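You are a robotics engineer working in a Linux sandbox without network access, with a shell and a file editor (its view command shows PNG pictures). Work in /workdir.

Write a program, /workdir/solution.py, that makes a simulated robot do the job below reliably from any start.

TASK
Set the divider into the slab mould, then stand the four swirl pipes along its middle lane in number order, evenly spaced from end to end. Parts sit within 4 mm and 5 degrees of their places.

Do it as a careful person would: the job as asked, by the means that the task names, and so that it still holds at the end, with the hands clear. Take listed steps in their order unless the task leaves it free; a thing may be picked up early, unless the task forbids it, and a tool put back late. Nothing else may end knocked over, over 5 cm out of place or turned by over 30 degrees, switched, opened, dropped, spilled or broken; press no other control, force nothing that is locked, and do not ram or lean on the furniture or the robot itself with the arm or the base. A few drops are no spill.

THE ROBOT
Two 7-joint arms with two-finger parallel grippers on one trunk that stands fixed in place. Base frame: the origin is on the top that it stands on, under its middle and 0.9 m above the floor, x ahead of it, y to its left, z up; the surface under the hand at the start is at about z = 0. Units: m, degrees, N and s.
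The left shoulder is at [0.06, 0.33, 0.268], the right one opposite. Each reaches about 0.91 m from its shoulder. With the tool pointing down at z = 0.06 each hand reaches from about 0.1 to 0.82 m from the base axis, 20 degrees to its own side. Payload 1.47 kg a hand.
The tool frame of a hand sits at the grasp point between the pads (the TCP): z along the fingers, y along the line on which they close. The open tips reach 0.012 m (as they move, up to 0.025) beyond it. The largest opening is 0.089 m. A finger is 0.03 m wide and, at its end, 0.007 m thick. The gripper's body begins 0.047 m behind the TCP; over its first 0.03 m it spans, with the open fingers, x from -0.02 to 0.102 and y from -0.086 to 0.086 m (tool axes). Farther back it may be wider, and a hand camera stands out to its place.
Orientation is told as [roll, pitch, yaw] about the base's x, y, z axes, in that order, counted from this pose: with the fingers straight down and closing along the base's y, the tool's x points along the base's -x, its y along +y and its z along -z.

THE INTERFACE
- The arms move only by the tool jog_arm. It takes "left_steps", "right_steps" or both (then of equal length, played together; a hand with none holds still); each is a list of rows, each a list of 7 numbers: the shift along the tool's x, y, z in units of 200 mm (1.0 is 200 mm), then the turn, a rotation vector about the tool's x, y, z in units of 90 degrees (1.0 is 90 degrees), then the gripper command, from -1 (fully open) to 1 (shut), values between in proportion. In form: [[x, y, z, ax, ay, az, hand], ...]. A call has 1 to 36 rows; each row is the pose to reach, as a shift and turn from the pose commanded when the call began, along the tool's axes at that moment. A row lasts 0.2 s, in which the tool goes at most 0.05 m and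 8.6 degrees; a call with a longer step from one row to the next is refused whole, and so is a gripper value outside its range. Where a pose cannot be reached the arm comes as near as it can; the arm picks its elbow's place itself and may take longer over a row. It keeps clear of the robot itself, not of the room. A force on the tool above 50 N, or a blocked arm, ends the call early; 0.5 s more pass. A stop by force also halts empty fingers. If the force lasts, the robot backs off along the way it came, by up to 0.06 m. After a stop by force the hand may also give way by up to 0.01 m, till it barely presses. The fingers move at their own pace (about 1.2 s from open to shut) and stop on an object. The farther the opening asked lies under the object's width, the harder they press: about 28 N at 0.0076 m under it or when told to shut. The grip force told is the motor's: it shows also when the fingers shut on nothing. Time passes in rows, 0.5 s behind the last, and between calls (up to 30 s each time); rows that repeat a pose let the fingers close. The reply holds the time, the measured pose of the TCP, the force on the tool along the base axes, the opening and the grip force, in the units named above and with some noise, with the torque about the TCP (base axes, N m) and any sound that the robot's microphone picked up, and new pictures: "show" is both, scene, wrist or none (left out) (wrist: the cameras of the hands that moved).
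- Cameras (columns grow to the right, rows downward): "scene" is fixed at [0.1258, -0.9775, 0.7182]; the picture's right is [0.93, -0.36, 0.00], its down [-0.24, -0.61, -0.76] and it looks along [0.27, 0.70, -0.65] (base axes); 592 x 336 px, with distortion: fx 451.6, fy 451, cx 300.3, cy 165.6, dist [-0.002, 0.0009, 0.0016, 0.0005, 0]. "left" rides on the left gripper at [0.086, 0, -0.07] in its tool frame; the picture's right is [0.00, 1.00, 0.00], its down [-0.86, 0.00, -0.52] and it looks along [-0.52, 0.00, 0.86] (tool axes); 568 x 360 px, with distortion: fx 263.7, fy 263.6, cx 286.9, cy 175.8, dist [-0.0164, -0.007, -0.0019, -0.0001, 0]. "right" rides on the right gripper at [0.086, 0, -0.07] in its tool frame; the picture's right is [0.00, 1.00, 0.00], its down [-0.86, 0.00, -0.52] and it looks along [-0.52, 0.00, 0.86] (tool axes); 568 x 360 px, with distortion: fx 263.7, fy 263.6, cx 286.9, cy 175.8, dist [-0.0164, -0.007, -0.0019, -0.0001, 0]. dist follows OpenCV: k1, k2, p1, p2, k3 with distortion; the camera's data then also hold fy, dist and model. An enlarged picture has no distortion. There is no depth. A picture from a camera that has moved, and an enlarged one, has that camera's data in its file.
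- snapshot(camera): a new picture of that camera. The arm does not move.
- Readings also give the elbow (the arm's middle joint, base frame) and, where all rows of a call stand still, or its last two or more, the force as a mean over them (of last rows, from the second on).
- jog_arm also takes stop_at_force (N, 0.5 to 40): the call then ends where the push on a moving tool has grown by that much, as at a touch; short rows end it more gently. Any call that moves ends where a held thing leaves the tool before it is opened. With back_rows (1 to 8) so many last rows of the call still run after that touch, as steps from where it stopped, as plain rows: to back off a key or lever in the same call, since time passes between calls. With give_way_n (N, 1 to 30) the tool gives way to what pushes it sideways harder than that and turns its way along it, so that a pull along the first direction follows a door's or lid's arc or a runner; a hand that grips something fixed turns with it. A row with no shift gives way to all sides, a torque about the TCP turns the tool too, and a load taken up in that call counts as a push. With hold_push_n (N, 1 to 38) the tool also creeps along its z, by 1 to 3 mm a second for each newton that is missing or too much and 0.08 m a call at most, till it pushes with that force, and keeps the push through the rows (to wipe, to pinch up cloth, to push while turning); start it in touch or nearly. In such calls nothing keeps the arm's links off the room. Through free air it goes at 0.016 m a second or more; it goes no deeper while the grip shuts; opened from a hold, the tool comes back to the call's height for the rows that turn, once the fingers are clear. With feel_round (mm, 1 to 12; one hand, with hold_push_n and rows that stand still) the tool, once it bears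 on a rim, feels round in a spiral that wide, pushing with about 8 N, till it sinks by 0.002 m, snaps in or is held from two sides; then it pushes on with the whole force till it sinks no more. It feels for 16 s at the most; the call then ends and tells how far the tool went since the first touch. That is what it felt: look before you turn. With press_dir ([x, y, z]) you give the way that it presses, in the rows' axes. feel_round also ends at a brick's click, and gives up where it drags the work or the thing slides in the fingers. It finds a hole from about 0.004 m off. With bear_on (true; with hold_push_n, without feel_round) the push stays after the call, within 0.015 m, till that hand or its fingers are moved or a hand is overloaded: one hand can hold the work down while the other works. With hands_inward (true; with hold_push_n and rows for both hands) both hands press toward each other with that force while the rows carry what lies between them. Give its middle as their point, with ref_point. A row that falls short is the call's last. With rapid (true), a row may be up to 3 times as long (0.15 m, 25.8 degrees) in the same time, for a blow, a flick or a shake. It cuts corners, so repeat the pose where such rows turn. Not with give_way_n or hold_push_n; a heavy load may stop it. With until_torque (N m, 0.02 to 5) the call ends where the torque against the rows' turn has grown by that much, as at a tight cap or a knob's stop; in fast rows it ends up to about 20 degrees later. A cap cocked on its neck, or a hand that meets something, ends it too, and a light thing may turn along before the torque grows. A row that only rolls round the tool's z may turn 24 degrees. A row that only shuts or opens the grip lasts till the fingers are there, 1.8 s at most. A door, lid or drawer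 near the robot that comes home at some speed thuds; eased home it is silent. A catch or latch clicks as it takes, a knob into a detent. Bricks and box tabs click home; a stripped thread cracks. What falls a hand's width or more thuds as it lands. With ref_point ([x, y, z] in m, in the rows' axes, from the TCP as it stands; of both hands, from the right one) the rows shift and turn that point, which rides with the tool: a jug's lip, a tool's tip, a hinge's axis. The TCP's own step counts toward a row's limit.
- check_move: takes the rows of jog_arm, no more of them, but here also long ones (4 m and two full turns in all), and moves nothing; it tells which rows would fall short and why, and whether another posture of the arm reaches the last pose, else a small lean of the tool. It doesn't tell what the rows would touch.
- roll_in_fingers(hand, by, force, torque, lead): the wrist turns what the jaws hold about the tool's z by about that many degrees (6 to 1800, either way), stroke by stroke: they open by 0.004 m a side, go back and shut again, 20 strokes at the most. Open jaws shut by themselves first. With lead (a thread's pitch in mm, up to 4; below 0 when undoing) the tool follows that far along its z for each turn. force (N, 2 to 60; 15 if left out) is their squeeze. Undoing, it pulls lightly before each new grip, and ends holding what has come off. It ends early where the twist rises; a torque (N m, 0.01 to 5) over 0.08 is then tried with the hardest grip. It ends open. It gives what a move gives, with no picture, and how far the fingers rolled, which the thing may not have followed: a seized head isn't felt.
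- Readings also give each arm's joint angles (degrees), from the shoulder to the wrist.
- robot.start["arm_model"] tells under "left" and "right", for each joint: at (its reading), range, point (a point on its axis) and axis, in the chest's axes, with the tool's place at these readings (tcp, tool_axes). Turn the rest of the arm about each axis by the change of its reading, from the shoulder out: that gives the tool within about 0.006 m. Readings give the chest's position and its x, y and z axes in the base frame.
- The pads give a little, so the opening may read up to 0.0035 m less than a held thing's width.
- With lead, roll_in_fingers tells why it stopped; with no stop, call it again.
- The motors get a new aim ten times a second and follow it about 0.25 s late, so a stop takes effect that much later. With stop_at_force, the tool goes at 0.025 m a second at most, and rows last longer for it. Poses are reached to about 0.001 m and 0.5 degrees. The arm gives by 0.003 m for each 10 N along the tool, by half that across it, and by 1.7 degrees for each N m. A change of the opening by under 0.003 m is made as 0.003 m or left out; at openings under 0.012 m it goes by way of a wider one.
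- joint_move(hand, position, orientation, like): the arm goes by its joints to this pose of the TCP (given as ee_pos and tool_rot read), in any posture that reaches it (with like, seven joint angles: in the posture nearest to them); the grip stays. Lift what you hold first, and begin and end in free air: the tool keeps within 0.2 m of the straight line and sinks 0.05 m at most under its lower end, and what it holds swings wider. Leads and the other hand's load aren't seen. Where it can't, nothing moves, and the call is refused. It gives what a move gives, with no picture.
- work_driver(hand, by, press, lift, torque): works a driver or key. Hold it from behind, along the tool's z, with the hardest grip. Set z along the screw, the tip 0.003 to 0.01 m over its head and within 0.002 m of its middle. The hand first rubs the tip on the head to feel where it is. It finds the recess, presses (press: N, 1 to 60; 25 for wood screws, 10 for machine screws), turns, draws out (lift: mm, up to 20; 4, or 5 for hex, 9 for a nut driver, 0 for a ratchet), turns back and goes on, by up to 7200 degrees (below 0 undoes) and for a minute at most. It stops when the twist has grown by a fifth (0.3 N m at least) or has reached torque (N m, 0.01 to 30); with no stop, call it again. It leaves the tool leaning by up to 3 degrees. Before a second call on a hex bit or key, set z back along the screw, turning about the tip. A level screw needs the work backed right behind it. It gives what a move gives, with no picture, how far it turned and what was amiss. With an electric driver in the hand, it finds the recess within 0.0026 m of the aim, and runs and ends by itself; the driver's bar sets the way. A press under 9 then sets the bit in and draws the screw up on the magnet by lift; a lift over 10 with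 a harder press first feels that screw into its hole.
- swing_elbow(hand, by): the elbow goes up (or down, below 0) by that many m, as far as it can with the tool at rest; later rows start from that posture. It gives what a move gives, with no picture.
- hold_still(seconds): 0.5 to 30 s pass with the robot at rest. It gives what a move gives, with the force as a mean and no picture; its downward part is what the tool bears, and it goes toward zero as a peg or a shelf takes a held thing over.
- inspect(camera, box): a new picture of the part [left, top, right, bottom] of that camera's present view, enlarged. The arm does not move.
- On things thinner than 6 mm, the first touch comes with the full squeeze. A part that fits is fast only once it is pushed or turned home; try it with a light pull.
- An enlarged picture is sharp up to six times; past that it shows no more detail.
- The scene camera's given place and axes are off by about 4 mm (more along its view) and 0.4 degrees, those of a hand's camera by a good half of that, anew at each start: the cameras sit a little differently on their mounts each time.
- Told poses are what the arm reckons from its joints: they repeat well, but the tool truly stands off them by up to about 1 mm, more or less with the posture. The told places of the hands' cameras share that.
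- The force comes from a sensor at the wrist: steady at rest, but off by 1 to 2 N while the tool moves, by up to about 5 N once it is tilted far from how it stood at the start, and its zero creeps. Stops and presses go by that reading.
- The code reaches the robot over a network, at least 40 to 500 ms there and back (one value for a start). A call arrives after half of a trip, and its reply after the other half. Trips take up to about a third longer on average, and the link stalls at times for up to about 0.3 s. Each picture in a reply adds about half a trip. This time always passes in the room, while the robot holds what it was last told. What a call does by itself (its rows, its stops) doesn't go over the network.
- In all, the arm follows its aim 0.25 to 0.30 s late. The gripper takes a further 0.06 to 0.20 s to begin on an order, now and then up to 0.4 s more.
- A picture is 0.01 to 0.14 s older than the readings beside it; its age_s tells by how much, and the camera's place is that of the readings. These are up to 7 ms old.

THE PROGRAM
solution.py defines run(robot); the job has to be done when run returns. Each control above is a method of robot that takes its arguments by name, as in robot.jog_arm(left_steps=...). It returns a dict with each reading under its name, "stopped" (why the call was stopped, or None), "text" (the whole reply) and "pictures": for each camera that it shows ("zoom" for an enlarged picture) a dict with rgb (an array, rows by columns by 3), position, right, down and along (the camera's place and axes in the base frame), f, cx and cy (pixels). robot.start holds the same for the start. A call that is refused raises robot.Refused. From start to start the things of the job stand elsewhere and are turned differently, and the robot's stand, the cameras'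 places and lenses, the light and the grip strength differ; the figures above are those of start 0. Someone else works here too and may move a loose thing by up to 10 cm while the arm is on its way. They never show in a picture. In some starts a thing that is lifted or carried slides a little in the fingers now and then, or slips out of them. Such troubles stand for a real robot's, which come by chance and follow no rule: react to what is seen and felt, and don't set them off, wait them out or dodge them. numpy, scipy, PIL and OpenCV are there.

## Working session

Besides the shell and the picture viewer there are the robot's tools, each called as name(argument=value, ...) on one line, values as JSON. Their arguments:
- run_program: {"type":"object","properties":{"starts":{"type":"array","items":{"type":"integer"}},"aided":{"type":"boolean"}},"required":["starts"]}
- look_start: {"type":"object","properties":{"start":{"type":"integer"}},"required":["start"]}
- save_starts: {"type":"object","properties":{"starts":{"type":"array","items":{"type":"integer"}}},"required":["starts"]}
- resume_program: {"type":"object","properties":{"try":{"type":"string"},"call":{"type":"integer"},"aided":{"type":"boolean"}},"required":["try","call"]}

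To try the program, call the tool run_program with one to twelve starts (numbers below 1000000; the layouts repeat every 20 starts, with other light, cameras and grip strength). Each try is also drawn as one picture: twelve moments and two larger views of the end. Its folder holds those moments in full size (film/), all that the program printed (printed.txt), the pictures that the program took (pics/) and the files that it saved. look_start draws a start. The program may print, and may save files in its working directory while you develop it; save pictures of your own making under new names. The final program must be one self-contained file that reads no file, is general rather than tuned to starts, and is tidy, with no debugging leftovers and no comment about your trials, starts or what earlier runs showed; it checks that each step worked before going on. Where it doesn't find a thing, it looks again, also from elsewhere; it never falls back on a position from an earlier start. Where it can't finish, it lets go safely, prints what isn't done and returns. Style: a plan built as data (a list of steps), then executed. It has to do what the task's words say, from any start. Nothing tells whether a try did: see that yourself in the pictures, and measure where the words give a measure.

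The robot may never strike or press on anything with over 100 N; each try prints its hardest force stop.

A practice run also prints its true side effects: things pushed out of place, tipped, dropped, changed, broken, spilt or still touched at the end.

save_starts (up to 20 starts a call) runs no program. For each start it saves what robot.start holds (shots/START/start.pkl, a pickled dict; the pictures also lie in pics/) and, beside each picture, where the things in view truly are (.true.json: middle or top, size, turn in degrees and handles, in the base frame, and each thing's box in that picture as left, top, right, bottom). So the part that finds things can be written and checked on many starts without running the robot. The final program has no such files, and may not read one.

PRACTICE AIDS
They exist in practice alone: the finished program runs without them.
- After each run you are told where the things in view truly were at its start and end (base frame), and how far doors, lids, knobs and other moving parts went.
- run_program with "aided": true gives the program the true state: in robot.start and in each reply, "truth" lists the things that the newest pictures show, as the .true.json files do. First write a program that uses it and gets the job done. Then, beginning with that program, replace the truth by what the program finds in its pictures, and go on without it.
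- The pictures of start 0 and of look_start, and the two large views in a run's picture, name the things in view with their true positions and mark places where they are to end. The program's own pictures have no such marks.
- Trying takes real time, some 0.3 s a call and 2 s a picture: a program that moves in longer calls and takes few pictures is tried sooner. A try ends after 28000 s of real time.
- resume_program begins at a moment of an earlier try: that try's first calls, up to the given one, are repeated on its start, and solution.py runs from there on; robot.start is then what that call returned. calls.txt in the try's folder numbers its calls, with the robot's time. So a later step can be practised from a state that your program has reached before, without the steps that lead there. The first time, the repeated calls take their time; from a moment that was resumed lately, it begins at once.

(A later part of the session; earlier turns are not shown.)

```bash
cd /workdir && cat dev/p4_job.py
```

```text
# ---------------------------------------------------------------- the job

BENCH = (0.10, 0.85, -0.80, 0.05)       # the area that is searched
LOOKOUTS = [(0.40, -0.60), (0.48, -0.36), (0.30, -0.40), (0.58, -0.50), (0.45, -0.15)]
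NUMBERS = (1, 2, 3, 4)
CARRY_HEIGHT = 0.155                    # of a carried thing's lowest point
TRAVEL_HEIGHT = 0.20                    # the least height of the empty hand on its way
SECOND_TRIES = 0.001 * np.array([(0, 0), (1, 0), (-1, 0), (0, 1.5), (0, -1.5), (2, 0), (-2, 0)])
TOUCH = 4.0                             # newtons that end a careful move

# Where the tool takes a part, in the part's frame.
OVER_BOTH_WALLS = tool_pose([0.0, 0.0, 0.068], 0)
FROM_ABOVE = tool_pose([0.0, 0.0, PIPE_LENGTH + 0.002], 0)
ASLANT = tool_pose([-0.008, 0.0, PIPE_LENGTH - 0.02], 0, -45)


def lookout(spot):
    return viewpoint([*spot[:2], 0.46], 90, 22)


def overview(part, quarter_turns=0):
    """The tool pose for a close look down on the mould or the divider."""
    yaw = (heading(part.pose) + 90 * quarter_turns - 30) % 360 + 30
    return viewpoint(carried(shift(*part.middle[:2], 0.34) @ turn(Z, yaw), -0.07 * X), min(yaw, 280), 12)


def slot(number):
    """A pipe's place in the divider: the middle of its equal share of the lane, number 1 on the left."""
    return shift(x=LANE[0] * (1 - (2 * number - 1) / len(NUMBERS)))


class Job:
    """What is known about the parts, and the actions that the plan is made of."""

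    def __init__(self, robot):
        self.robot = robot
        self.hand = Hand(robot, "right", mid_yaw=150.0)
        self.mould = self.divider = None
        self.pipes = []
        self.held = self.hold = self.taken_from = None
        self.free_patch = None          # the bench where the divider stood
        self.pipe_places = []           # where pipes were last seen before they were lost
        self.bumps = []                 # grasps on the way to which the hand touched something
        self.picks = 0

    def others(self, part=None):
        return [thing for thing in (self.mould, self.divider, *self.pipes) if thing not in (None, part)]

    def floor_under(self, point):
        inside = np.abs(carried(inverse(self.mould.pose), point)[:2]) < MOULD_INSIDE
        return MOULD_FLOOR if inside.all() else 0.0

    # ------------------------------------------------------------ finding the mould and the divider

    def look_from(self, tool, around=None):
        self.hand.rise(TRAVEL_HEIGHT)
        self.hand.move(tool)
        return self.hand.look(around)

    def confirm(self, part, view=None):
        """Measures a part afresh where it was last seen; False if it is not there."""
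        fitted = fit(part, [view or self.hand.look(part.cloud())], self.others(part))
        if fitted.support > part.sure:
            part.pose = fitted.pose
        return fitted.support > part.sure

    def search(self, part, views, hiding=()):
        """The best fit of the mould or the divider anywhere on the bench."""
        floors = (0.0, MOULD_FLOOR) if part is self.divider else (0.0,)
        fits = [fit(part.at(pose), views, hiding) for floor in floors
                for pose in likely_poses(part.outline, floor, np.arange(45.0, 225.0, 4.0), views, BENCH, 3, hiding)
                if part is not self.divider or self.floor_under(pose[:3, 3]) == floor]
        return max(fits, key=lambda fitted: fitted.support, default=part)

    def locate(self, part):
        """Looks down on the mould or the divider, and searches the bench if it has been moved."""
        if self.confirm(part, self.look_from(overview(part), part.cloud())):
            return
        for spot in (part.middle, *LOOKOUTS):
            found = self.search(part, [self.look_from(lookout(spot))])
            if found.support > part.sure / 2:
                part.pose = found.pose
                if self.confirm(part, self.look_from(overview(part), part.cloud())):
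                    return
        raise Setback(f"the {part.name} is not to be seen")

    def park_left_hand(self):
        left = Hand(self.robot, "left", mid_yaw=0.0)
        goal = tool_pose([0.35, 0.25, 0.40], 0)
        left.move(goal)
        if apart(left.pose, goal)[0] > 0.05:
            raise Setback("the left hand did not get there")

    def survey(self):
        """Finds the mould and the divider, and corrects the camera's mount on views from three sides."""
        self.mould = self.divider = None
        views = [self.look_from(lookout(LOOKOUTS[0]))]
        for spot in LOOKOUTS[1:]:
            views.append(self.look_from(lookout(spot)))
            parts = [self.search(kind(np.eye(4)), views) for kind in (Mould, Divider)]
            if all(part.support > part.sure / 2 for part in parts):
                break
        else:
            raise Setback("they are not to be seen")
        sightings = []
        for part, sides in zip(parts, ((0, 1, 2), (2, 1, 0))):
            close = [self.look_from(overview(part, side), part.cloud()) for side in sides]
            close = [view for view in close if fit(part, [view]).support > part.sure / 2]
            if len(close) < 2:
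                raise Setback(f"a closer look does not show the {part.name}")
            sightings.append((part, views + close))
        calibrate(sightings, self.hand.mount, parts)
        self.mould, self.divider = parts
        self.free_patch = self.divider.pose

    # ------------------------------------------------------------ finding and reading the pipes

    def pipe_guesses(self, view):
        for floor, count in ((0.0, 6), (MOULD_FLOOR, 6)):
            for pose in likely_poses(Pipe.outline, floor, [0.0], [view], BENCH, count, self.others()):
                if self.floor_under(pose[:3, 3]) == floor:
                    yield Pipe(pose)
        for pose in likely_poses(Pipe.lying_outline, 0.0, np.arange(0.0, 180.0, 5.0), [view], BENCH, 12,
                                 self.others()):
            ends = [carried(pose, end * PIPE_LENGTH / 2 * X) for end in (-1, 1)]
            gaps = [min((np.hypot(*(end - place)[:2]) for place in self.pipe_places), default=0) for end in ends]
            yield Pipe(lying_at(pose[:3, 3], heading(pose) + 180 * (gaps[0] > gaps[1])))

    def find_pipes(self):
        """Looks for the pipes that are not accounted for. A fallen one lies with its foot where it stood."""
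        for spot in LOOKOUTS[1:] + LOOKOUTS[:1]:
            view = self.look_from(lookout(spot))
            for guess in self.pipe_guesses(view):
                pipe = fit(guess, [view], self.others())
                is_new = all(np.linalg.norm(pipe.middle - known.middle) > 0.035 for known in self.pipes)
                if is_new and pipe.support > 0.4 and self.confirm(pipe):
                    self.pipes.append(pipe)
                if len(self.pipes) == len(NUMBERS):
                    return

    def reading_poses(self, pipe):
        """Tool poses round a standing pipe, each the one that shows most of the wall not yet seen."""
        upright = shift(*pipe.middle - PIPE_LENGTH / 2 * Z)
        wall = circle(PIPE_RADIUS, DIGIT_BAND[0], angles=np.arange(0, 360, 15)).points
        unseen = 1.5 - unit(wall[:, :2]) @ unit(pipe.middle[:2] - SHOULDER[:2])
        options = []
        for distance, yaw in itertools.product((0.17, 0.11), range(0, 360, 20)):
            eye = carried(shift(*pipe.middle[:2], 0.28) @ turn(Z, yaw), -distance * X)
            tool = viewpoint(eye, np.clip((yaw + 20) % 360 - 20, 45, 275))
            shown = faces(wall, eye - upright[:3, 3], 60)
            for thing in self.others(pipe):
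                shown &= ~thing.hides(eye, carried(upright, wall))
            if comfortable(tool):
                options.append((tool, shown & np.roll(shown, 1) & np.roll(shown, -1)))
        for _ in range(min(len(options), 7)):
            tool, shown = options.pop(np.argmax([unseen @ shown for _, shown in options]))
            unseen[shown] *= 0.1
            yield tool

    def read(self, pipe):
        view = self.hand.look(pipe.cloud())
        if self.confirm(pipe, view):
            read_number(pipe, view, self.others())

    def read_pipes(self, wanted):
        """Walks round the unread pipes until the wanted number is found."""
        for pipe in self.pipes:
            for tool in self.reading_poses(pipe) if not pipe.lying else ():
                if pipe.number or any(known.number == wanted for known in self.pipes):
                    break
                self.hand.rise(TRAVEL_HEIGHT)
                self.hand.move(tool)
                for each in self.pipes:
                    if not each.number and np.linalg.norm(each.middle - pipe.middle) < 0.15:
                        self.read(each)

    def pipe_numbered(self, number):
        """The pipe with this number, upright; pipes are searched for, read and stood up as needed."""
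        if len(self.pipes) < len(NUMBERS) and all(pipe.number != number for pipe in self.pipes):
            self.find_pipes()
        for _ in NUMBERS:
            self.read_pipes(number)
            unread = [pipe for pipe in self.pipes if not pipe.number]
            matching = [pipe for pipe in self.pipes if pipe.number == number]
            fallen = [pipe for pipe in matching or unread if lean(pipe.pose) > 45]
            if fallen:
                self.stand_up(fallen[0])
            elif len(matching) == 1:
                return matching[0]
            elif not matching and len(unread) == 1 and len({pipe.number for pipe in self.pipes}) == len(NUMBERS):
                unread[0].number = number
            else:
                break
        raise Setback("it is not to be found")

    # ------------------------------------------------------------ moving a part

    def merit(self, part, tool):
        """How good a tool pose is: within reach, clear of the other parts, unlike those that bumped."""
        points = np.vstack([thing.cloud() for thing in self.others(part)])
        points = points[np.linalg.norm(points - tool[:3, 3], axis=1) < 0.3]
        gap = clearance(tool, part.opening, points) if len(points) else 1.0
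        bumps = sum(max(0.0, abs(bump[:3, 1] @ tool[:3, 1]) - 0.7) for bump in self.bumps
                    if apart(bump, tool)[0] < 0.02)
        return min(gap, 0.004) / 0.004 - 3 * bumps - (not comfortable(tool)) / 2

    def pick(self, part, grasp):
        """Comes down on a part by sight and touch, and grips it."""
        hand = self.hand
        hand.rise(TRAVEL_HEIGHT)
        hand.set_opening(part.opening)
        hand.move(raised(part.pose @ grasp, TRAVEL_HEIGHT))
        for height in (part.cloud()[:, 2].max() + 0.03, (part.pose @ grasp)[2, 3]):
            if not self.confirm(part):
                self.pipes = [pipe for pipe in self.pipes if pipe is not part]
                raise Setback(f"the {part.name} is no longer where it was")
            if hand.feel(raised(part.pose @ grasp, height), TOUCH):
                self.bumps.append(part.pose @ grasp)
                raise Setback("the hand touched something on its way down")
        if not near(hand.pose, part.pose @ grasp, 0.003, 3.0):
            self.bumps.append(part.pose @ grasp)
            raise Setback(f"the hand does not reach the {part.name}")
        self.picks += 1
        self.held, self.taken_from, self.hold = part, part.pose, inverse(hand.pose) @ part.pose
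        hand.grip(part.width)

    def watch(self, base=None):
        """Measures how the held part now sits in the fingers, and where its base stands."""
        part, tool = self.held, self.hand.pose
        part.pose = tool @ self.hold
        views = [self.hand.look(), self.hand.look(part.close_up())]
        fits = []
        for slide in (0.0, 0.004, 0.008, 0.013, 0.018, 0.024, 0.030):
            fits.append(fit(part.at(shift(z=-slide) @ part.pose), views, (), IN_THE_FINGERS, tool, 0.005))
            if fits[-1].support > 0.8:
                break
        best = max(fits, key=lambda fitted: fitted.support)
        if best.support > 0.3:
            part.pose, self.hold = best.pose, inverse(tool) @ best.pose
        if base:
            fitted = fit(base, views, self.others(base), reach=0.004)
            if fitted.support < base.sure / 2:
                raise Setback(f"the {base.name} is no longer where it was")
            if fitted.support > base.sure:
                base.pose = fitted.pose

    def carry(self, place):
        """Lifts the held part clear of everything and brings it over a place."""
        def lifted(pose):
            return shift(z=CARRY_HEIGHT - self.held.at(pose).cloud()[:, 2].min()) @ pose @ inverse(self.hold)

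        self.hand.rise(lifted(self.held.pose)[2, 3], step=0.012)
        self.watch()
        self.hand.rise(max(lifted(self.held.pose)[2, 3], lifted(place)[2, 3]), step=0.012)
        self.hand.move(lifted(place), step=0.025)

    def put(self, place, base=None, rim=0.0):
        """Lowers the held part to a place on a base (else on the bench), past a rim, and lets go."""
        def wanted(above):
            return shift(z=above) @ (base.pose if base else np.eye(4)) @ place @ shift(*aside)

        def lower(above):
            return self.hand.feel(wanted(above) @ inverse(self.hold), TOUCH)

        def line_up(above, base):
            for _ in range(3):
                touched = lower(above)
                self.watch(base)
                if touched or near(self.hand.aim @ self.hold, wanted(above), 0.0007, 0.7):
                    break
            return near(self.held.pose, wanted(above), 0.002, 2.0)

        aside = (0.0, 0.0)
        self.carry(wanted(0.0))
        for aside in SECOND_TRIES:
            if line_up(rim + 0.016, base):
                if line_up(0.003, None) or near(self.held.pose, wanted(0.0), 0.002, 2.0):
                    lower(-0.0015)
                    self.let_go(wanted(0.0))
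                    return
            self.hand.rise((wanted(rim + 0.016) @ inverse(self.hold))[2, 3], step=0.012)
        raise Setback(f"the {self.held.name} does not go into its place")

    def let_go(self, pose):
        self.hand.set_opening(self.held.opening)
        self.held.pose, self.held = pose, None
        self.hand.rise(TRAVEL_HEIGHT, step=0.02)

    def recover(self):
        """Puts back what is held, raises the hand, lets things settle and forgets the loose pipes."""
        lost = self.held
        if lost and self.hand.holding:
            try:
                goal = self.taken_from @ inverse(self.hold)
                self.hand.rise(goal[2, 3] + CARRY_HEIGHT, step=0.012)
                self.hand.move(raised(goal, self.hand.position[2]), step=0.025)
                self.hand.feel(goal, TOUCH)
            except Dropped:
                pass
        if lost:
            self.let_go(self.taken_from)
        self.hand.rise(TRAVEL_HEIGHT, step=0.02)
        self.robot.hold_still(seconds=2.0)
        self.pipe_places += [pipe.middle for pipe in self.pipes if not pipe.lying]
        self.pipes = [pipe for pipe in self.pipes if pipe is not lost and self.floor_under(pipe.middle)]

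    # ------------------------------------------------------------ standing a fallen pipe up

    def best(self, pipe, options, tool_for):
        """The first of the options that leaves the hand most room."""
        merits = [self.merit(pipe, tool_for(option)) for option in options]
        if max(merits, default=0.0) < 0.3:
            raise Setback("the hand has no room at the fallen pipe")
        return options[int(np.argmax(merits))]

    def free_place(self, pipe, pose_at, yaws):
        """A pose in the free patch at which the hand can hold the pipe aslant."""
        spots = carried(self.free_patch, np.array([*itertools.product((0, 0.04, -0.04), (0, 0.03, -0.03), [0])]))
        spots = [spot for spot in spots
                 if all(np.hypot(*(spot - other.middle)[:2]) > 0.1 for other in self.pipes if other is not pipe)]
        return self.best(pipe, [pose_at(spot, yaw) for spot in spots for yaw in yaws], lambda pose: pose @ ASLANT)

    def stand_up(self, pipe):
        """Lays a pipe in the free patch with its top end outward, and tips it upright from there."""
        outward = (255, 270, 240, 225)
        if not pipe.lying:
            foot = pipe.middle * [1, 1, 0]
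            pipe.pose = self.best(pipe, [shift(*foot) @ turn(Z, yaw) for yaw in (90, 270, 60, 240, 120, 210)],
                                  lambda pose: pose @ ASLANT)
            place = self.free_place(pipe, lying_at, outward)
            self.pick(pipe, ASLANT)
            self.put(place)
            pipe.pose = upended(pipe.pose)

        pipe.pose = lying_at(pipe.middle, pointing(pipe.pose))
        place = self.free_place(pipe, lying_at, outward)
        if not near(pipe.pose, place, 0.03, 20):
            grasps = [turn(Y, -90) @ shift(along, 0, 0.005) @ tool_pose(0 * X, side, pitch)
                      for pitch in (0, 20, 40) for along in (0.055, 0.035, 0.075, 0.018, 0.092) for side in (0, 180)]
            self.pick(pipe, self.best(pipe, grasps, lambda grasp: pipe.pose @ grasp))
            self.put(place)

        place = self.free_place(pipe, lambda spot, yaw: shift(*spot) @ turn(Z, yaw), (270, 240, 90, 60, 120))
        self.pick(pipe, ASLANT)
        self.put(place)
        pipe.number = None

    # ------------------------------------------------------------ the steps

    def divider_seated(self):
        self.locate(self.mould)
        self.locate(self.divider)
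        offset = carried(inverse(self.mould.pose), self.divider.pose[:3, 3]) - MOULD_FLOOR * Z
        return np.linalg.norm(offset) < 0.0035

    def set_divider(self):
        if self.divider_seated():
            return
        self.pick(self.divider, OVER_BOTH_WALLS)
        self.put(shift(z=MOULD_FLOOR), self.mould, MOULD_RIM - MOULD_FLOOR)
        if not self.divider_seated():
            raise Setback("it does not sit on the mould's floor")

    def pipe_placed(self, pipe):
        if not self.floor_under(pipe.middle):
            return False
        self.locate(self.divider)
        if not self.confirm(pipe):
            self.pipes.remove(pipe)
            raise Setback("it is not seen standing in the lane")
        return apart(pipe.pose, self.divider.pose @ slot(pipe.number))[0] < 0.002

    def stand_pipe(self, number):
        pipe = self.pipe_numbered(number)
        if self.pipe_placed(pipe):
            return
        spin = max(range(-180, 180, 5),
                   key=lambda by: self.merit(pipe, pipe.pose @ turn(Z, by) @ FROM_ABOVE) - abs(by) / 1000)
        pipe.pose = pipe.pose @ turn(Z, spin)
        self.pick(pipe, FROM_ABOVE)
        self.put(slot(number), self.divider, PLATE_HEIGHT)
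        if not self.pipe_placed(pipe):
            raise Setback("it stands beside its place")


# ---------------------------------------------------------------- the plan

Step = namedtuple("Step", "what action arguments vital")

PREPARATION = [
    Step("move the left hand aside", Job.park_left_hand, (), True),
    Step("find the mould and the divider", Job.survey, (), True),
]
WORK = [
    Step("set the divider into the mould", Job.set_divider, (), True),
    *[Step(f"stand pipe {number} in the middle lane", Job.stand_pipe, (number,), False) for number in NUMBERS],
]
ATTEMPTS, PASSES = 6, 3


def attempt(job, step):
    for _ in range(ATTEMPTS):
        try:
            step.action(job, *step.arguments)
            return True
        except (Setback, job.robot.Refused) as reason:
            print(f"{step.what}: {reason}")
            job.recover()
    return False


def execute(job, steps):
    """Takes the steps in their order and returns those that are not done."""
    undone = []
    for index, step in enumerate(steps):
        if not attempt(job, step):
            undone.append(step)
            if step.vital:
                return undone + steps[index + 1:]
    return undone


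def run(robot):
    job = Job(robot)
    undone = execute(job, PREPARATION)
    if undone:
        undone += WORK
    else:
        for _ in range(PASSES):         # a step leaves alone what it finds done, so the last pass only checks
            picks = job.picks
            undone = execute(job, WORK)
            if job.picks == picks or any(step.vital for step in undone):
                break
    print("Not done: " + "; ".join(step.what for step in undone) if undone else "Done.")
```

```bash
cd /workdir && cat dev/rec.py && cat dev/show.py && ls runs | tail -20 && cat runs/012_start5/trace.txt | tail -80
```

```text
# ---- development wrapper
import pickle as _pickle, traceback as _tb, time as _time
_LOG = open('trace.txt', 'w')
_STATE = dict(truth=None, clock=0.0, n=0)
def _say(*a): print('[%3d %6.1f]' % (_STATE['n'], _STATE['clock']), *a, file=_LOG, flush=True)
class _Rec:
    def __init__(s, robot):
        s._r = robot; s.start = robot.start; s.Refused = robot.Refused; s.log = []
    def __getattr__(s, name):
        def call(**k):
            r = getattr(s._r, name)(**k); s.log.append((name, k, r)); _STATE['n'] += 1
            _STATE['clock'] = r.get('clock', _STATE['clock'])
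            if r.get('pictures'): _STATE['truth'] = r.get('truth')
            if r.get('stopped'): _say('STOP', r['stopped'], r.get('right_ee_pos'), r.get('right_wrist_force'))
            if 'sound' in r.get('text', '').lower() or 'thud' in r.get('text', ''): _say('SOUND', r['text'][-150:].replace('\n', ' '))
            return r
        return call
def _err(part):
    names = {'mould': 'slab mould', 'divider': 'mould divider', 'pipe': 'swirl pipe'}
    c = [t for t in _STATE['truth'] or () if t['name'] == names[part.name]]
    if not c: return ''
    t = min(c, key=lambda t: np.linalg.norm(part.middle - t['centre']))
    return 'err %s tilt %.1f/%s' % (np.round((part.middle - t['centre']) * 1000, 1), lean(part.pose), t['tilt']) + (
        ' yaw %.1f' % (wrapped(2 * (heading(part.pose) - t['yaw'])) / 2) if part.name != 'pipe' else '')
_fit = fit
def fit(part, views, others=(), play=ON_A_SURFACE, frame=None, reach=0.008):
    import sys
    f = _fit(part, views, others, play, frame, reach)
    who = sys._getframe(1).f_code.co_name + '<' + sys._getframe(2).f_code.co_name
    _say('  fit', who, part.name, np.round(f.middle, 4), 'lying' * bool(getattr(f, 'lying', 0)), 'sup %.2f moved %.1f' % (f.support, 1000 * np.linalg.norm(f.middle - part.middle)), _err(f))
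    _FITS.append((_STATE['n'], who, part.name, part.pose, f.pose, f.support, [(o.name, o.pose) for o in others], views[0].mount.copy()))
    return f
_FITS = []
def _wrap(cls, name):
    f = getattr(cls, name)
    def g(self, *a, **k):
        _say(name, *[getattr(x, 'name', '') for x in a], *[x for x in a if isinstance(x, int)])
        return f(self, *a, **k)
    setattr(cls, name, g)
for _n in ('pick', 'put', 'let_go', 'recover', 'locate', 'find_pipes', 'stand_up', 'pipe_numbered'): _wrap(Job, _n)
_read = read_number
def read_number(pipe, view, things):
    _read(pipe, view, things); _say('  read', np.round(pipe.middle, 3), pipe.number, 'yaw %.0f lean %.0f' % (heading(pipe.pose), lean(pipe.pose)))
_run = run
def run(robot):
    rec = _Rec(robot); t0 = _time.process_time()
    try:
        _run(rec)
    except Exception:
        print(_tb.format_exc()[-900:])
    print('clock %.0f cpu %.0f calls %d' % (_STATE['clock'], _time.process_time() - t0, _STATE['n']))
    _pickle.dump((robot.start, rec.log), open('log.pkl', 'wb')); _pickle.dump(_FITS, open('fits.pkl', 'wb'))
from load import *
def marked(v,part,others,sc):
    im=cv2.resize(v.rgb,None,fx=sc,fy=sc,interpolation=cv2.INTER_CUBIC).copy()
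    m=match_edges(part,v,0.0012,others)
    if m:
        miss,px=misses(m,part.pose); ok=m.found&(np.abs(miss)<np.maximum(0.0007,1.5*px))
        for p,o,f in zip(v.project(carried(part.pose,m.points))[0],ok,m.found):
            cv2.circle(im,tuple(np.round((p+0.5)*sc-0.5).astype(int)),1,(0,255,0) if o else (255,0,0) if f else (0,80,255),-1)
    return im
if __name__=='__main__':
  sc=float(sys.argv[1]); cols=int(sys.argv[2]); ims=[]
  for a in sys.argv[3:]:
    if '_' in a: s,log,fits,V=load_run('runs/'+a); continue
    n=int(a.rstrip('rmdp-')); fs=[f for f in fits if f[0]==n and (a.rstrip('-')[-1].isdigit() or f[2][0]==a.rstrip('-')[-1])]
    v=V[n-a.endswith('-')]
    if fs:
        f=max(fs,key=lambda f:f[5]); im=marked(v,KINDS[f[2]](f[4]),[KINDS[k](p) for k,p in f[6]],sc); a+=' %.2f'%f[5]
    else: im=draw(v,[],[],sc)
    cv2.putText(im,a,(5,20),0,0.7,(255,255,0),2); ims.append(im)
  sheet(ims,cols,'tmp/a.png')
008_start19
008_start2
008_start6
008_start8
008_start9
009_start0
010_start0
011_start0
012_start1
012_start10
012_start11
012_start19
012_start2
012_start3
012_start4
012_start5
012_start6
012_start7
012_start8
012_start9
[509  804.0]   fit confirm<pipe_placed pipe [ 0.266  -0.4786  0.066 ]  sup 0.91 moved 0.5 err [-0.  -0.6  0. ] tilt 0.0/0
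[509  804.0] pipe_numbered  4
[509  804.0] locate divider
[511  806.0]   fit confirm<locate divider [ 0.2654 -0.4492  0.061 ]  sup 0.85 moved 0.0 err [ 0.4 -0.2  0. ] tilt 0.0/0 yaw -0.1
[512  806.0]   fit confirm<pipe_placed pipe [ 0.2678 -0.5371  0.066 ]  sup 0.70 moved 2.9 err [ -0.2 -12.1   0. ] tilt 0.0/0
[512  806.0] pick pipe 
[514  809.2]   fit confirm<pick pipe [ 0.27   -0.5339  0.066 ]  sup 0.63 moved 3.9 err [ 2.  -8.9  0. ] tilt 0.0/0
[514  809.2] recover
[515  812.4] pipe_numbered  4
[515  812.4] find_pipes
[517  815.8]   fit find_pipes<g pipe [ 0.2379 -0.1819  0.055 ]  sup 0.82 moved 0.1 err [-28.1 174.1 -11. ] tilt 0.0/0
[518  815.8]   fit confirm<find_pipes pipe [ 0.2371 -0.1809  0.055 ]  sup 0.68 moved 1.4 err [-28.9 175.1 -11. ] tilt 0.0/0
[520  820.6]   fit confirm<read pipe [ 0.2368 -0.1781  0.055 ]  sup 0.46 moved 2.7 err [-29.2 177.9 -11. ] tilt 0.0/0
[522  823.5]   fit confirm<read pipe [ 0.2379 -0.1814  0.055 ]  sup 0.28 moved 1.0 err [-28.1 174.6 -11. ] tilt 0.0/0
[524  829.4]   fit confirm<read pipe [ 0.2376 -0.1772  0.055 ]  sup 0.47 moved 3.7 err [-28.4 178.8 -11. ] tilt 0.0/0
[526  833.3]   fit confirm<read pipe [ 0.2359 -0.1816  0.055 ]  sup 0.31 moved 1.4 err [-30.1 174.4 -11. ] tilt 0.0/0
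[528  837.1]   fit confirm<read pipe [ 0.2367 -0.1788  0.055 ]  sup 0.59 moved 2.0 err [-29.3 177.2 -11. ] tilt 0.0/0
[530  842.7]   fit confirm<read pipe [ 0.2394 -0.1806  0.055 ]  sup 0.34 moved 2.3 err [-26.6 175.4 -11. ] tilt 0.0/0
[532  845.9]   fit confirm<read pipe [ 0.2361 -0.1791  0.055 ]  sup 0.49 moved 2.0 err [-29.9 176.9 -11. ] tilt 0.0/0
[532  845.9] pick pipe 
[534  853.9]   fit confirm<pick pipe [ 0.2389 -0.1805  0.055 ]  sup 0.37 moved 1.9 err [-27.1 175.5 -11. ] tilt 0.0/0
[534  853.9] recover
[535  857.2] pipe_numbered  4
[535  857.2] find_pipes
[537  863.6]   fit find_pipes<g pipe [ 0.6141 -0.2628  0.055 ]  sup 0.67 moved 1.2 err [348.1  93.2 -11. ] tilt 0.0/0
[538  863.6]   fit confirm<find_pipes pipe [ 0.6142 -0.2618  0.055 ]  sup 0.47 moved 1.0 err [348.2  94.2 -11. ] tilt 0.0/0
[538  863.6]   fit find_pipes<g pipe [ 0.2379 -0.1815  0.055 ]  sup 0.81 moved 0.5 err [-28.1 174.5 -11. ] tilt 0.0/0
[539  863.6]   fit confirm<find_pipes pipe [ 0.2371 -0.1807  0.055 ]  sup 0.72 moved 1.2 err [-28.9 175.3 -11. ] tilt 0.0/0
[541  868.8]   fit confirm<read pipe [ 0.236  -0.1787  0.055 ]  sup 0.49 moved 2.3 err [-30.  177.3 -11. ] tilt 0.0/0
[543  871.7]   fit confirm<read pipe [ 0.2385 -0.1806  0.055 ]  sup 0.27 moved 1.4 err [-27.5 175.4 -11. ] tilt 0.0/0
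[545  877.6]   fit confirm<read pipe [ 0.2376 -0.1787  0.055 ]  sup 0.45 moved 2.0 err [-28.4 177.3 -11. ] tilt 0.0/0
[547  881.5]   fit confirm<read pipe [ 0.235  -0.1807  0.055 ]  sup 0.35 moved 2.1 err [-31.  175.3 -11. ] tilt 0.0/0
[549  885.2]   fit confirm<read pipe [ 0.2363 -0.179   0.055 ]  sup 0.55 moved 1.9 err [-29.7 177.  -11. ] tilt 0.0/0
[551  890.9]   fit confirm<read pipe [ 0.2398 -0.1805  0.055 ]  sup 0.31 moved 2.7 err [-26.2 175.5 -11. ] tilt 0.0/0
[553  893.8]   fit confirm<read pipe [ 0.2355 -0.1786  0.055 ]  sup 0.47 moved 2.6 err [-30.5 177.4 -11. ] tilt 0.0/0
[553  893.8] pick pipe 
[555  901.8]   fit confirm<pick pipe [ 0.2391 -0.1806  0.055 ]  sup 0.37 moved 2.0 err [-26.9 175.4 -11. ] tilt 0.0/0
[555  901.8] recover
[556  905.0] pipe_numbered  4
[556  905.0] find_pipes
[558  911.5]   fit find_pipes<g pipe [ 0.2376 -0.1816  0.055 ]  sup 0.85 moved 0.6 err [-28.4 174.4 -11. ] tilt 0.0/0
[559  911.5]   fit confirm<find_pipes pipe [ 0.2368 -0.1806  0.055 ]  sup 0.73 moved 1.3 err [-29.2 175.4 -11. ] tilt 0.0/0
[561  916.2]   fit confirm<read pipe [ 0.2363 -0.1785  0.055 ]  sup 0.49 moved 2.2 err [-29.7 177.5 -11. ] tilt 0.0/0
[563  919.1]   fit confirm<read pipe [ 0.2372 -0.1806  0.055 ]  sup 0.26 moved 0.4 err [-28.8 175.4 -11. ] tilt 0.0/0
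[565  925.0]   fit confirm<read pipe [ 0.2375 -0.1775  0.055 ]  sup 0.40 moved 3.2 err [-28.5 178.5 -11. ] tilt 0.0/0
[567  928.9]   fit confirm<read pipe [ 0.2356 -0.1801  0.055 ]  sup 0.32 moved 1.3 err [-30.4 175.9 -11. ] tilt 0.0/0
[569  932.5]   fit confirm<read pipe [ 0.2364 -0.1784  0.055 ]  sup 0.59 moved 2.2 err [-29.6 177.6 -11. ] tilt 0.0/0
[571  938.2]   fit confirm<read pipe [ 0.2399 -0.1809  0.055 ]  sup 0.35 moved 3.1 err [-26.1 175.1 -11. ] tilt 0.0/0
[573  941.1]   fit confirm<read pipe [ 0.2354 -0.1786  0.055 ]  sup 0.51 moved 2.4 err [-30.6 177.4 -11. ] tilt 0.0/0
[573  941.1] pick pipe 
[575  949.1]   fit confirm<pick pipe [ 0.2395 -0.1804  0.055 ]  sup 0.29 moved 2.7 err [-26.5 175.6 -11. ] tilt 0.0/0
[575  949.1] recover
[576  952.4] pipe_numbered  4
[576  952.4] find_pipes
[578  958.8]   fit find_pipes<g pipe [ 0.2376 -0.1819  0.055 ]  sup 0.79 moved 0.4 err [-28.4 174.1 -11. ] tilt 0.0/0
[579  958.8]   fit confirm<find_pipes pipe [ 0.2372 -0.1809  0.055 ]  sup 0.70 moved 1.0 err [-28.8 175.1 -11. ] tilt 0.0/0
[581  963.6]   fit confirm<read pipe [ 0.2366 -0.1786  0.055 ]  sup 0.50 moved 2.4 err [-29.4 177.4 -11. ] tilt 0.0/0
[583  966.5]   fit confirm<read pipe [ 0.2383 -0.1815  0.055 ]  sup 0.23 moved 1.3 err [-27.7 174.5 -11. ] tilt 0.0/0
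[585  972.4]   fit confirm<read pipe [ 0.2381 -0.1785  0.055 ]  sup 0.52 moved 2.6 err [-27.9 177.5 -11. ] tilt 0.0/0
[587  976.2]   fit confirm<read pipe [ 0.2353 -0.1821  0.055 ]  sup 0.37 moved 2.2 err [-30.7 173.9 -11. ] tilt 0.0/0
[589  980.0]   fit confirm<read pipe [ 0.2366 -0.179   0.055 ]  sup 0.57 moved 2.0 err [-29.4 177.  -11. ] tilt 0.0/0
[591  985.6]   fit confirm<read pipe [ 0.2398 -0.1807  0.055 ]  sup 0.38 moved 2.6 err [-26.2 175.3 -11. ] tilt 0.0/0
[593  988.5]   fit confirm<read pipe [ 0.2355 -0.1785  0.055 ]  sup 0.57 moved 3.0 err [-30.5 177.5 -11. ] tilt 0.0/0
[593  988.5] pick pipe 
[595  996.5]   fit confirm<pick pipe [ 0.2395 -0.1797  0.055 ]  sup 0.31 moved 2.6 err [-26.5 176.3 -11. ] tilt 0.0/0
[595  996.5] recover
[596  999.8] pipe_numbered  4
[596  999.8] find_pipes
[598 1006.2]   fit find_pipes<g pipe [ 0.2378 -0.1816  0.055 ]  sup 0.80 moved 0.5 err [-28.2 174.4 -11. ] tilt 0.0/0
[599 1006.2]   fit confirm<find_pipes pipe [ 0.2372 -0.1809  0.055 ]  sup 0.76 moved 0.9 err [-28.8 175.1 -11. ] tilt 0.0/0
[601 1011.0]   fit confirm<read pipe [ 0.2364 -0.1781  0.055 ]  sup 0.43 moved 2.9 err [-29.6 177.9 -11. ] tilt 0.0/0
[603 1013.9]   fit confirm<read pipe [ 0.2372 -0.1807  0.055 ]  sup 0.32 moved 0.2 err [-28.8 175.3 -11. ] tilt 0.0/0
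[605 1019.8]   fit confirm<read pipe [ 0.2377 -0.1767  0.055 ]  sup 0.52 moved 4.2 err [-28.3 179.3 -11. ] tilt 0.0/0
[607 1023.6]   fit confirm<read pipe [ 0.2361 -0.1825  0.055 ]  sup 0.37 moved 1.9 err [-29.9 173.5 -11. ] tilt 0.0/0
[609 1027.3]   fit confirm<read pipe [ 0.237  -0.1786  0.055 ]  sup 0.57 moved 2.3 err [-29.  177.4 -11. ] tilt 0.0/0
[611 1033.0]   fit confirm<read pipe [ 0.2398 -0.181   0.055 ]  sup 0.35 moved 2.6 err [-26.2 175.  -11. ] tilt 0.0/0
[613 1036.0]   fit confirm<read pipe [ 0.2362 -0.1793  0.055 ]  sup 0.45 moved 1.9 err [-29.8 176.7 -11. ] tilt 0.0/0
[613 1036.0] pick pipe 
[615 1044.0]   fit confirm<pick pipe [ 0.2395 -0.1804  0.055 ]  sup 0.33 moved 2.3 err [-26.5 175.6 -11. ] tilt 0.0/0
[615 1044.0] recover
```

```bash
cd /workdir && grep -n "pipe_numbered  4" runs/012_start5/trace.txt | head -2; awk '/pipe_numbered  4/{f=1} f{print}' runs/012_start5/trace.txt | head -48 | cut -c1-150; echo; awk '/pipe_numbered  4/{f=1} f{print}' runs/012_start10/trace.txt | grep -A32 "put" | head -40 | cut -c1-150
```

```text
106:[143  240.3] pipe_numbered  4
337:[252  364.8] pipe_numbered  4
[143  240.3] pipe_numbered  4
[143  240.3] pick pipe 
[145  245.2]   fit confirm<pick pipe [ 0.71  -0.377  0.055]  sup 0.99 moved 0.4 err [ 1. -1.  0.] tilt 0.0/0
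[147  248.8]   fit confirm<pick pipe [ 0.71   -0.3771  0.055 ]  sup 0.99 moved 0.1 err [ 1.  -1.1  0. ] tilt 0.0/0
[149  253.0] put  divider 
[152  256.7]   fit watch<carry pipe [ 0.7104 -0.3775  0.211 ]  sup 0.94 moved 0.9 err [ 0.4 -0.5  0. ] tilt 0.2/0
[156  264.4]   fit watch<line_up pipe [ 0.2663 -0.5416  0.1816]  sup 0.79 moved 0.8 err [-0.7 -1.6  0.6] tilt 0.1/0
[156  264.4]   fit watch<line_up pipe [ 0.2663 -0.5416  0.1816]  sup 0.79 moved 4.5 err [-0.7 -1.6  0.6] tilt 0.1/0
[156  264.4]   fit watch<line_up pipe [ 0.2666 -0.5394  0.1751]  sup 0.63 moved 2.8 err [-0.4  0.6 -5.9] tilt 0.2/0
[156  264.4]   fit watch<line_up pipe [ 0.2668 -0.5401  0.1684]  sup 0.51 moved 1.6 err [ -0.2  -0.1 -12.6] tilt 3.4/0
[156  264.4]   fit watch<line_up pipe [ 0.2665 -0.5445  0.1672]  sup 0.42 moved 5.3 err [ -0.5  -4.5 -13.8] tilt 0.5/0
[156  264.4]   fit watch<line_up pipe [ 0.2664 -0.5417  0.1575]  sup 0.36 moved 0.8 err [ -0.6  -1.7 -23.5] tilt 0.3/0
[156  264.4]   fit watch<line_up pipe [ 0.2662 -0.5407  0.1508]  sup 0.38 moved 0.7 err [ -0.8  -0.7 -30.2] tilt 1.3/0
[156  264.4]   fit watch<line_up divider [ 0.2655 -0.4492  0.061 ]  sup 0.95 moved 0.0 err [ 0.5 -0.2  0. ] tilt 0.0/0 yaw -0.1
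[159  266.6]   fit watch<line_up pipe [ 0.2659 -0.5409  0.1813]  sup 0.75 moved 0.4 err [-0.1 -0.9  0.3] tilt 0.2/0
[159  266.6]   fit watch<line_up pipe [ 0.2659 -0.5409  0.1812]  sup 0.78 moved 3.6 err [-0.1 -0.9  0.2] tilt 0.2/0
[159  266.6]   fit watch<line_up pipe [ 0.2661 -0.5389  0.1775]  sup 0.74 moved 4.3 err [ 0.1  1.1 -3.5] tilt 1.0/0
[159  266.6]   fit watch<line_up pipe [ 0.2663 -0.54    0.1703]  sup 0.48 moved 2.0 err [  0.3   0.  -10.7] tilt 3.1/0
[159  266.6]   fit watch<line_up pipe [ 0.2674 -0.5437  0.1669]  sup 0.40 moved 4.4 err [  1.4  -3.7 -14.1] tilt 1.1/0
[159  266.6]   fit watch<line_up pipe [ 0.2669 -0.5411  0.1576]  sup 0.36 moved 1.0 err [  0.9  -1.1 -23.4] tilt 0.9/0
[159  266.6]   fit watch<line_up pipe [ 0.2664 -0.5393  0.1494]  sup 0.33 moved 2.9 err [  0.4   0.7 -31.6] tilt 0.8/0
[159  266.6]   fit watch<line_up divider [ 0.2656 -0.4493  0.061 ]  sup 0.99 moved 0.1 err [ 0.6 -0.3  0. ] tilt 0.0/0 yaw -0.0
[162  273.0]   fit watch<line_up pipe [ 0.2663 -0.5413  0.0691]  sup 0.55 moved 0.4 err [ 0.3 -1.3  0.1] tilt 0.5/0
[162  273.0]   fit watch<line_up pipe [ 0.2663 -0.5414  0.0691]  sup 0.52 moved 4.1 err [ 0.3 -1.4  0.1] tilt 0.5/0
[162  273.0]   fit watch<line_up pipe [ 0.2667 -0.5418  0.063 ]  sup 0.49 moved 2.1 err [ 0.7 -1.8 -6. ] tilt 1.4/0
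[162  273.0]   fit watch<line_up pipe [ 0.2668 -0.542   0.0584]  sup 0.44 moved 2.5 err [  0.8  -2.  -10.6] tilt 3.1/0
[162  273.0]   fit watch<line_up pipe [ 0.2668 -0.5412  0.053 ]  sup 0.58 moved 2.2 err [  0.8  -1.2 -16. ] tilt 1.4/0
[162  273.0]   fit watch<line_up pipe [ 0.2668 -0.5422  0.0468]  sup 0.50 moved 2.0 err [  0.8  -2.2 -22.2] tilt 1.0/0
[162  273.0]   fit watch<line_up pipe [ 0.2668 -0.5446  0.0416]  sup 0.46 moved 4.0 err [  0.8  -4.6 -27.4] tilt 1.0/0
[165  275.6]   fit watch<line_up pipe [ 0.2657 -0.5447  0.0733]  sup 0.46 moved 5.8 err [  0.7  -4.7 -11.7] tilt 1.6/2
[165  275.6]   fit watch<line_up pipe [ 0.2659 -0.5438  0.0699]  sup 0.55 moved 5.8 err [  0.9  -3.8 -15.1] tilt 1.8/2
[165  275.6]   fit watch<line_up pipe [ 0.2661 -0.5419  0.0623]  sup 0.58 moved 1.9 err [  1.1  -1.9 -22.7] tilt 2.3/2
[165  275.6]   fit watch<line_up pipe [ 0.2661 -0.542   0.0582]  sup 0.53 moved 2.7 err [  1.1  -2.  -26.8] tilt 1.7/2
[165  275.6]   fit watch<line_up pipe [ 0.266  -0.5411  0.0523]  sup 0.56 moved 1.8 err [  1.   -1.1 -32.7] tilt 1.1/2
[165  275.6]   fit watch<line_up pipe [ 0.266  -0.5413  0.0464]  sup 0.54 moved 1.9 err [  1.   -1.3 -38.6] tilt 0.4/2
[165  275.6]   fit watch<line_up pipe [ 0.2659 -0.5428  0.0443]  sup 0.47 moved 5.9 err [  0.9  -2.8 -40.7] tilt 2.6/2
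[168  277.8]   fit watch<line_up pipe [ 0.2659 -0.5446  0.0742]  sup 0.53 moved 5.8 err [  0.9  -5.6 -16.8] tilt 2.3/4
[168  277.8]   fit watch<line_up pipe [ 0.2659 -0.5441  0.0704]  sup 0.59 moved 5.8 err [  0.9  -5.1 -20.6] tilt 2.8/4
[168  277.8]   fit watch<line_up pipe [ 0.2656 -0.5435  0.0667]  sup 0.65 moved 5.8 err [  0.6  -4.5 -24.3] tilt 2.4/4
[168  277.8]   fit watch<line_up pipe [ 0.2657 -0.5436  0.0593]  sup 0.54 moved 3.7 err [  0.7  -4.6 -31.7] tilt 0.6/4
[168  277.8]   fit watch<line_up pipe [ 0.2661 -0.5435  0.057 ]  sup 0.57 moved 6.1 err [  1.1  -4.5 -34. ] tilt 0.5/4
[168  277.8]   fit watch<line_up pipe [ 0.266  -0.5429  0.0526]  sup 0.57 moved 7.5 err [  1.   -3.9 -38.4] tilt 0.6/4
[168  277.8]   fit watch<line_up pipe [ 0.266  -0.5435  0.0469]  sup 0.40 moved 7.9 err [  1.   -4.5 -44.1] tilt 3.0/4
[172  283.1]   fit watch<line_up pipe [ 0.2659 -0.5419  0.1849]  sup 0.34 moved 3.4 err [  0.9  -6.9 -21.1] tilt 2.0/6
[172  283.1]   fit watch<line_up pipe [ 0.2659 -0.5422  0.1809]  sup 0.48 moved 3.4 err [  0.9  -7.2 -25.1] tilt 1.6/6
[172  283.1]   fit watch<line_up pipe [ 0.2662 -0.5428  0.1781]  sup 0.44 moved 4.8 err [  1.2  -7.8 -27.9] tilt 0.4/6
[172  283.1]   fit watch<line_up pipe [ 0.2663 -0.5425  0.1755]  sup 0.45 moved 6.9 err [  1.3  -7.5 -30.5] tilt 0.3/6
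[172  283.1]   fit watch<line_up pipe [ 0.2661 -0.5435  0.1729]  sup 0.36 moved 9.5 err [  1.1  -8.5 -33.1] tilt 0.8/6

[176  276.3] put  divider 
[179  279.9]   fit watch<carry pipe [ 0.5787 -0.2132  0.2104]  sup 0.97 moved 0.2 err [-0.3  0.8  0.4] tilt 0.2/0
[183  287.7]   fit watch<line_up pipe [ 0.2659 -0.5395  0.1822]  sup 0.86 moved 1.0 err [-0.1  0.5  0.2] tilt 0.3/0
[183  287.7]   fit watch<line_up divider [ 0.2654 -0.4484  0.061 ]  sup 0.97 moved 0.1 err [0.4 1.6 0. ] tilt 0.0/0 yaw 0.1
[186  289.8]   fit watch<line_up pipe [ 0.2661 -0.5405  0.1822]  sup 0.87 moved 0.4 err [0.1 0.5 1.2] tilt 0.3/0
[186  289.8]   fit watch<line_up divider [ 0.2656 -0.4483  0.061 ]  sup 0.94 moved 0.2 err [0.6 1.7 0. ] tilt 0.0/0 yaw 0.0
[189  296.2]   fit watch<line_up pipe [ 0.2651 -0.5389  0.0687]  sup 0.50 moved 0.8 err [0.1 1.1 0.7] tilt 0.5/0
[189  296.2]   fit watch<line_up pipe [ 0.2652 -0.5388  0.0687]  sup 0.51 moved 3.4 err [0.2 1.2 0.7] tilt 0.6/0
[189  296.2]   fit watch<line_up pipe [ 0.2652 -0.5385  0.066 ]  sup 0.51 moved 4.7 err [ 0.2  1.5 -2. ] tilt 1.1/0
[189  296.2]   fit watch<line_up pipe [ 0.2655 -0.5417  0.0594]  sup 0.42 moved 3.8 err [ 0.5 -1.7 -8.6] tilt 1.0/0
[189  296.2]   fit watch<line_up pipe [ 0.2653 -0.5394  0.0525]  sup 0.51 moved 1.2 err [  0.3   0.6 -15.5] tilt 1.0/0
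[189  296.2]   fit watch<line_up pipe [ 0.265  -0.5407  0.047 ]  sup 0.45 moved 2.1 err [  0.   -0.7 -21. ] tilt 0.5/0
[189  296.2]   fit watch<line_up pipe [ 0.265  -0.5416  0.0409]  sup 0.47 moved 2.7 err [  0.   -1.6 -27.1] tilt 0.2/0
[192  298.4]   fit watch<line_up pipe [ 0.265  -0.541   0.0725]  sup 0.46 moved 3.4 err [0.  1.  0.5] tilt 1.1/1
[192  298.4]   fit watch<line_up pipe [ 0.265  -0.5412  0.0725]  sup 0.46 moved 7.4 err [0.  0.8 0.5] tilt 1.0/1
[192  298.4]   fit watch<line_up pipe [ 0.265  -0.5411  0.0628]  sup 0.50 moved 1.9 err [ 0.   0.9 -9.2] tilt 1.3/1
[192  298.4]   fit watch<line_up pipe [ 0.2651 -0.541   0.0583]  sup 0.45 moved 2.3 err [  0.1   1.  -13.7] tilt 1.8/1
[192  298.4]   fit watch<line_up pipe [ 0.2649 -0.5416  0.0557]  sup 0.52 moved 4.7 err [ -0.1   0.4 -16.3] tilt 1.6/1
[192  298.4]   fit watch<line_up pipe [ 0.2649 -0.5405  0.0477]  sup 0.42 moved 2.4 err [ -0.1   1.5 -24.3] tilt 0.3/1
[192  298.4]   fit watch<line_up pipe [ 0.2648 -0.5408  0.0416]  sup 0.46 moved 2.5 err [ -0.2   1.2 -30.4] tilt 2.5/1
[195  300.9]   fit watch<line_up pipe [ 0.265  -0.5442  0.0761]  sup 0.42 moved 7.8 err [ 0.  -4.2 -8.9] tilt 2.8/0
[195  300.9]   fit watch<line_up pipe [ 0.2647 -0.542   0.0688]  sup 0.48 moved 3.9 err [ -0.3  -2.  -16.2] tilt 3.1/0
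[195  300.9]   fit watch<line_up pipe [ 0.2649 -0.5422  0.0637]  sup 0.39 moved 3.1 err [ -0.1  -2.2 -21.3] tilt 2.4/0
[195  300.9]   fit watch<line_up pipe [ 0.2656 -0.5413  0.0592]  sup 0.31 moved 3.1 err [  0.6  -1.3 -25.8] tilt 2.1/0
[195  300.9]   fit watch<line_up pipe [ 0.2661 -0.5388  0.052 ]  sup 0.52 moved 2.0 err [  1.1   1.2 -33. ] tilt 1.0/0
[195  300.9]   fit watch<line_up pipe [ 0.2652 -0.5416  0.0512]  sup 0.43 moved 6.0 err [  0.2  -1.6 -33.8] tilt 1.5/0
[195  300.9]   fit watch<line_up pipe [ 0.2652 -0.5444  0.0516]  sup 0.44 moved 13.0 err [  0.2  -4.4 -33.4] tilt 3.5/0
[199  306.4]   fit watch<line_up pipe [ 0.265  -0.5417  0.1832]  sup 0.32 moved 2.1 err [  0.   -1.7 -32.8] tilt 1.7/1
[199  306.4]   fit watch<line_up pipe [ 0.2652 -0.5427  0.1833]  sup 0.36 moved 6.0 err [  0.2  -2.7 -32.7] tilt 2.0/1
[199  306.4]   fit watch<line_up pipe [ 0.2646 -0.5418  0.1788]  sup 0.37 moved 5.2 err [ -0.4  -1.8 -37.2] tilt 1.6/1
[199  306.4]   fit watch<line_up pipe [ 0.2649 -0.5432  0.1769]  sup 0.33 moved 8.6 err [ -0.1  -3.2 -39.1] tilt 1.4/1
[199  306.4]   fit watch<line_up pipe [ 0.2646 -0.5429  0.1727]  sup 0.24 moved 9.2 err [ -0.4  -2.9 -43.3] tilt 1.3/1
[199  306.4]   fit watch<line_up pipe [ 0.2645 -0.5413  0.1603]  sup 0.16 moved 2.8 err [ -0.5  -1.3 -55.7] tilt 0.2/1
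```

```bash
cd /workdir && python3 dev/show.py 1.2 2 012_start5 159p- 159p 162p- 162p 512p 514p 518p 532p && cat dev/load.py
```

```text
import pickle, numpy as np, sys, os
here=os.path.dirname(__file__)
src=''.join(open(os.path.join(here,f)).read()+'\n' for f in sorted(os.listdir(here)) if f.startswith('p') and f[1].isdigit())
exec(compile(src,'core','exec'))
open('/tmp/core.py','w').write(src)
def pose_of(r,side='right'):
    p=shift(*r[side+'_ee_pos']); p[:3,:3]=Rotation.from_euler('xyz',r[side+'_tool_rot'],degrees=True).as_matrix(); return p@FINGERS_DOWN
def load(path):
    start,log=pickle.load(open(path+'/log.pkl','rb'))
    mount=np.zeros(6); out=[]; last=start
    for name,k,r in log:
        if 'right_ee_pos' in r: last=r
        if name=='inspect':
            v=View(r['pictures']['zoom'],pose_of(last),last['right_grip_width'],mount); v.rgb=r['pictures']['zoom']['rgb']; v.truth=r.get('truth'); out.append(v)
    return start,out,mount
def tr(start,name): return [t for t in start['truth'] if t['name']==name]
def draw(view,parts,others=(),scale=1,fingers=False):
    im=cv2.resize(view.rgb,None,fx=scale,fy=scale,interpolation=cv2.INTER_CUBIC).copy()
    for part in parts:
        e=part.edges(carried(inverse(part.pose),view.eye)); P=carried(part.pose,e.points)
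        sh=view.shows(P,[*parts,*others]); px=view.project(P)[0]
        for p,s in zip(px,sh):
            if s: cv2.circle(im,tuple(np.round((p+0.5)*scale-0.5).astype(int)),1,(255,0,0),-1)
    if fingers:
        for lo,hi in finger_boxes(view.opening):
            c=np.array(list(itertools.product(*zip(lo,hi)))); px=view.project(carried(view.tool,c))[0]*scale
            for i in range(8):
                for j in range(i):
                    if bin(i^j).count('1')==1: cv2.line(im,tuple(np.clip(px[i],-5000,5000).astype(int)),tuple(np.clip(px[j],-5000,5000).astype(int)),(0,255,0),1)
    return im
def sheet(ims,cols,path,scale=1):
    from PIL import Image
    h=max(i.shape[0] for i in ims); w=max(i.shape[1] for i in ims); rows=-(-len(ims)//cols)
    S=np.zeros((rows*h,cols*w,3),np.uint8)
    for k,i in enumerate(ims): S[k//cols*h:k//cols*h+i.shape[0],k%cols*w:k%cols*w+i.shape[1]]=i
    if scale!=1: S=cv2.resize(S,None,fx=scale,fy=scale,interpolation=cv2.INTER_AREA)
    Image.fromarray(S).save(path)
KINDS={'mould':Mould,'divider':Divider,'pipe':Pipe}
def load_run(path):
    start,log=pickle.load(open(path+'/log.pkl','rb')); fits=pickle.load(open(path+'/fits.pkl','rb'))
    views={}; last=start
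    for n,(name,k,r) in enumerate(log,1):
        if 'right_ee_pos' in r: last=r
        if name=='inspect':
            m=[f[7] for f in fits if f[0]>=n]
            v=View(r['pictures']['zoom'],pose_of(last),last['right_grip_width'],(m[0] if m else fits[-1][7]).copy()); v.rgb=r['pictures']['zoom']['rgb']; v.truth=r.get('truth'); views[n]=v
    return start,log,fits,views
```

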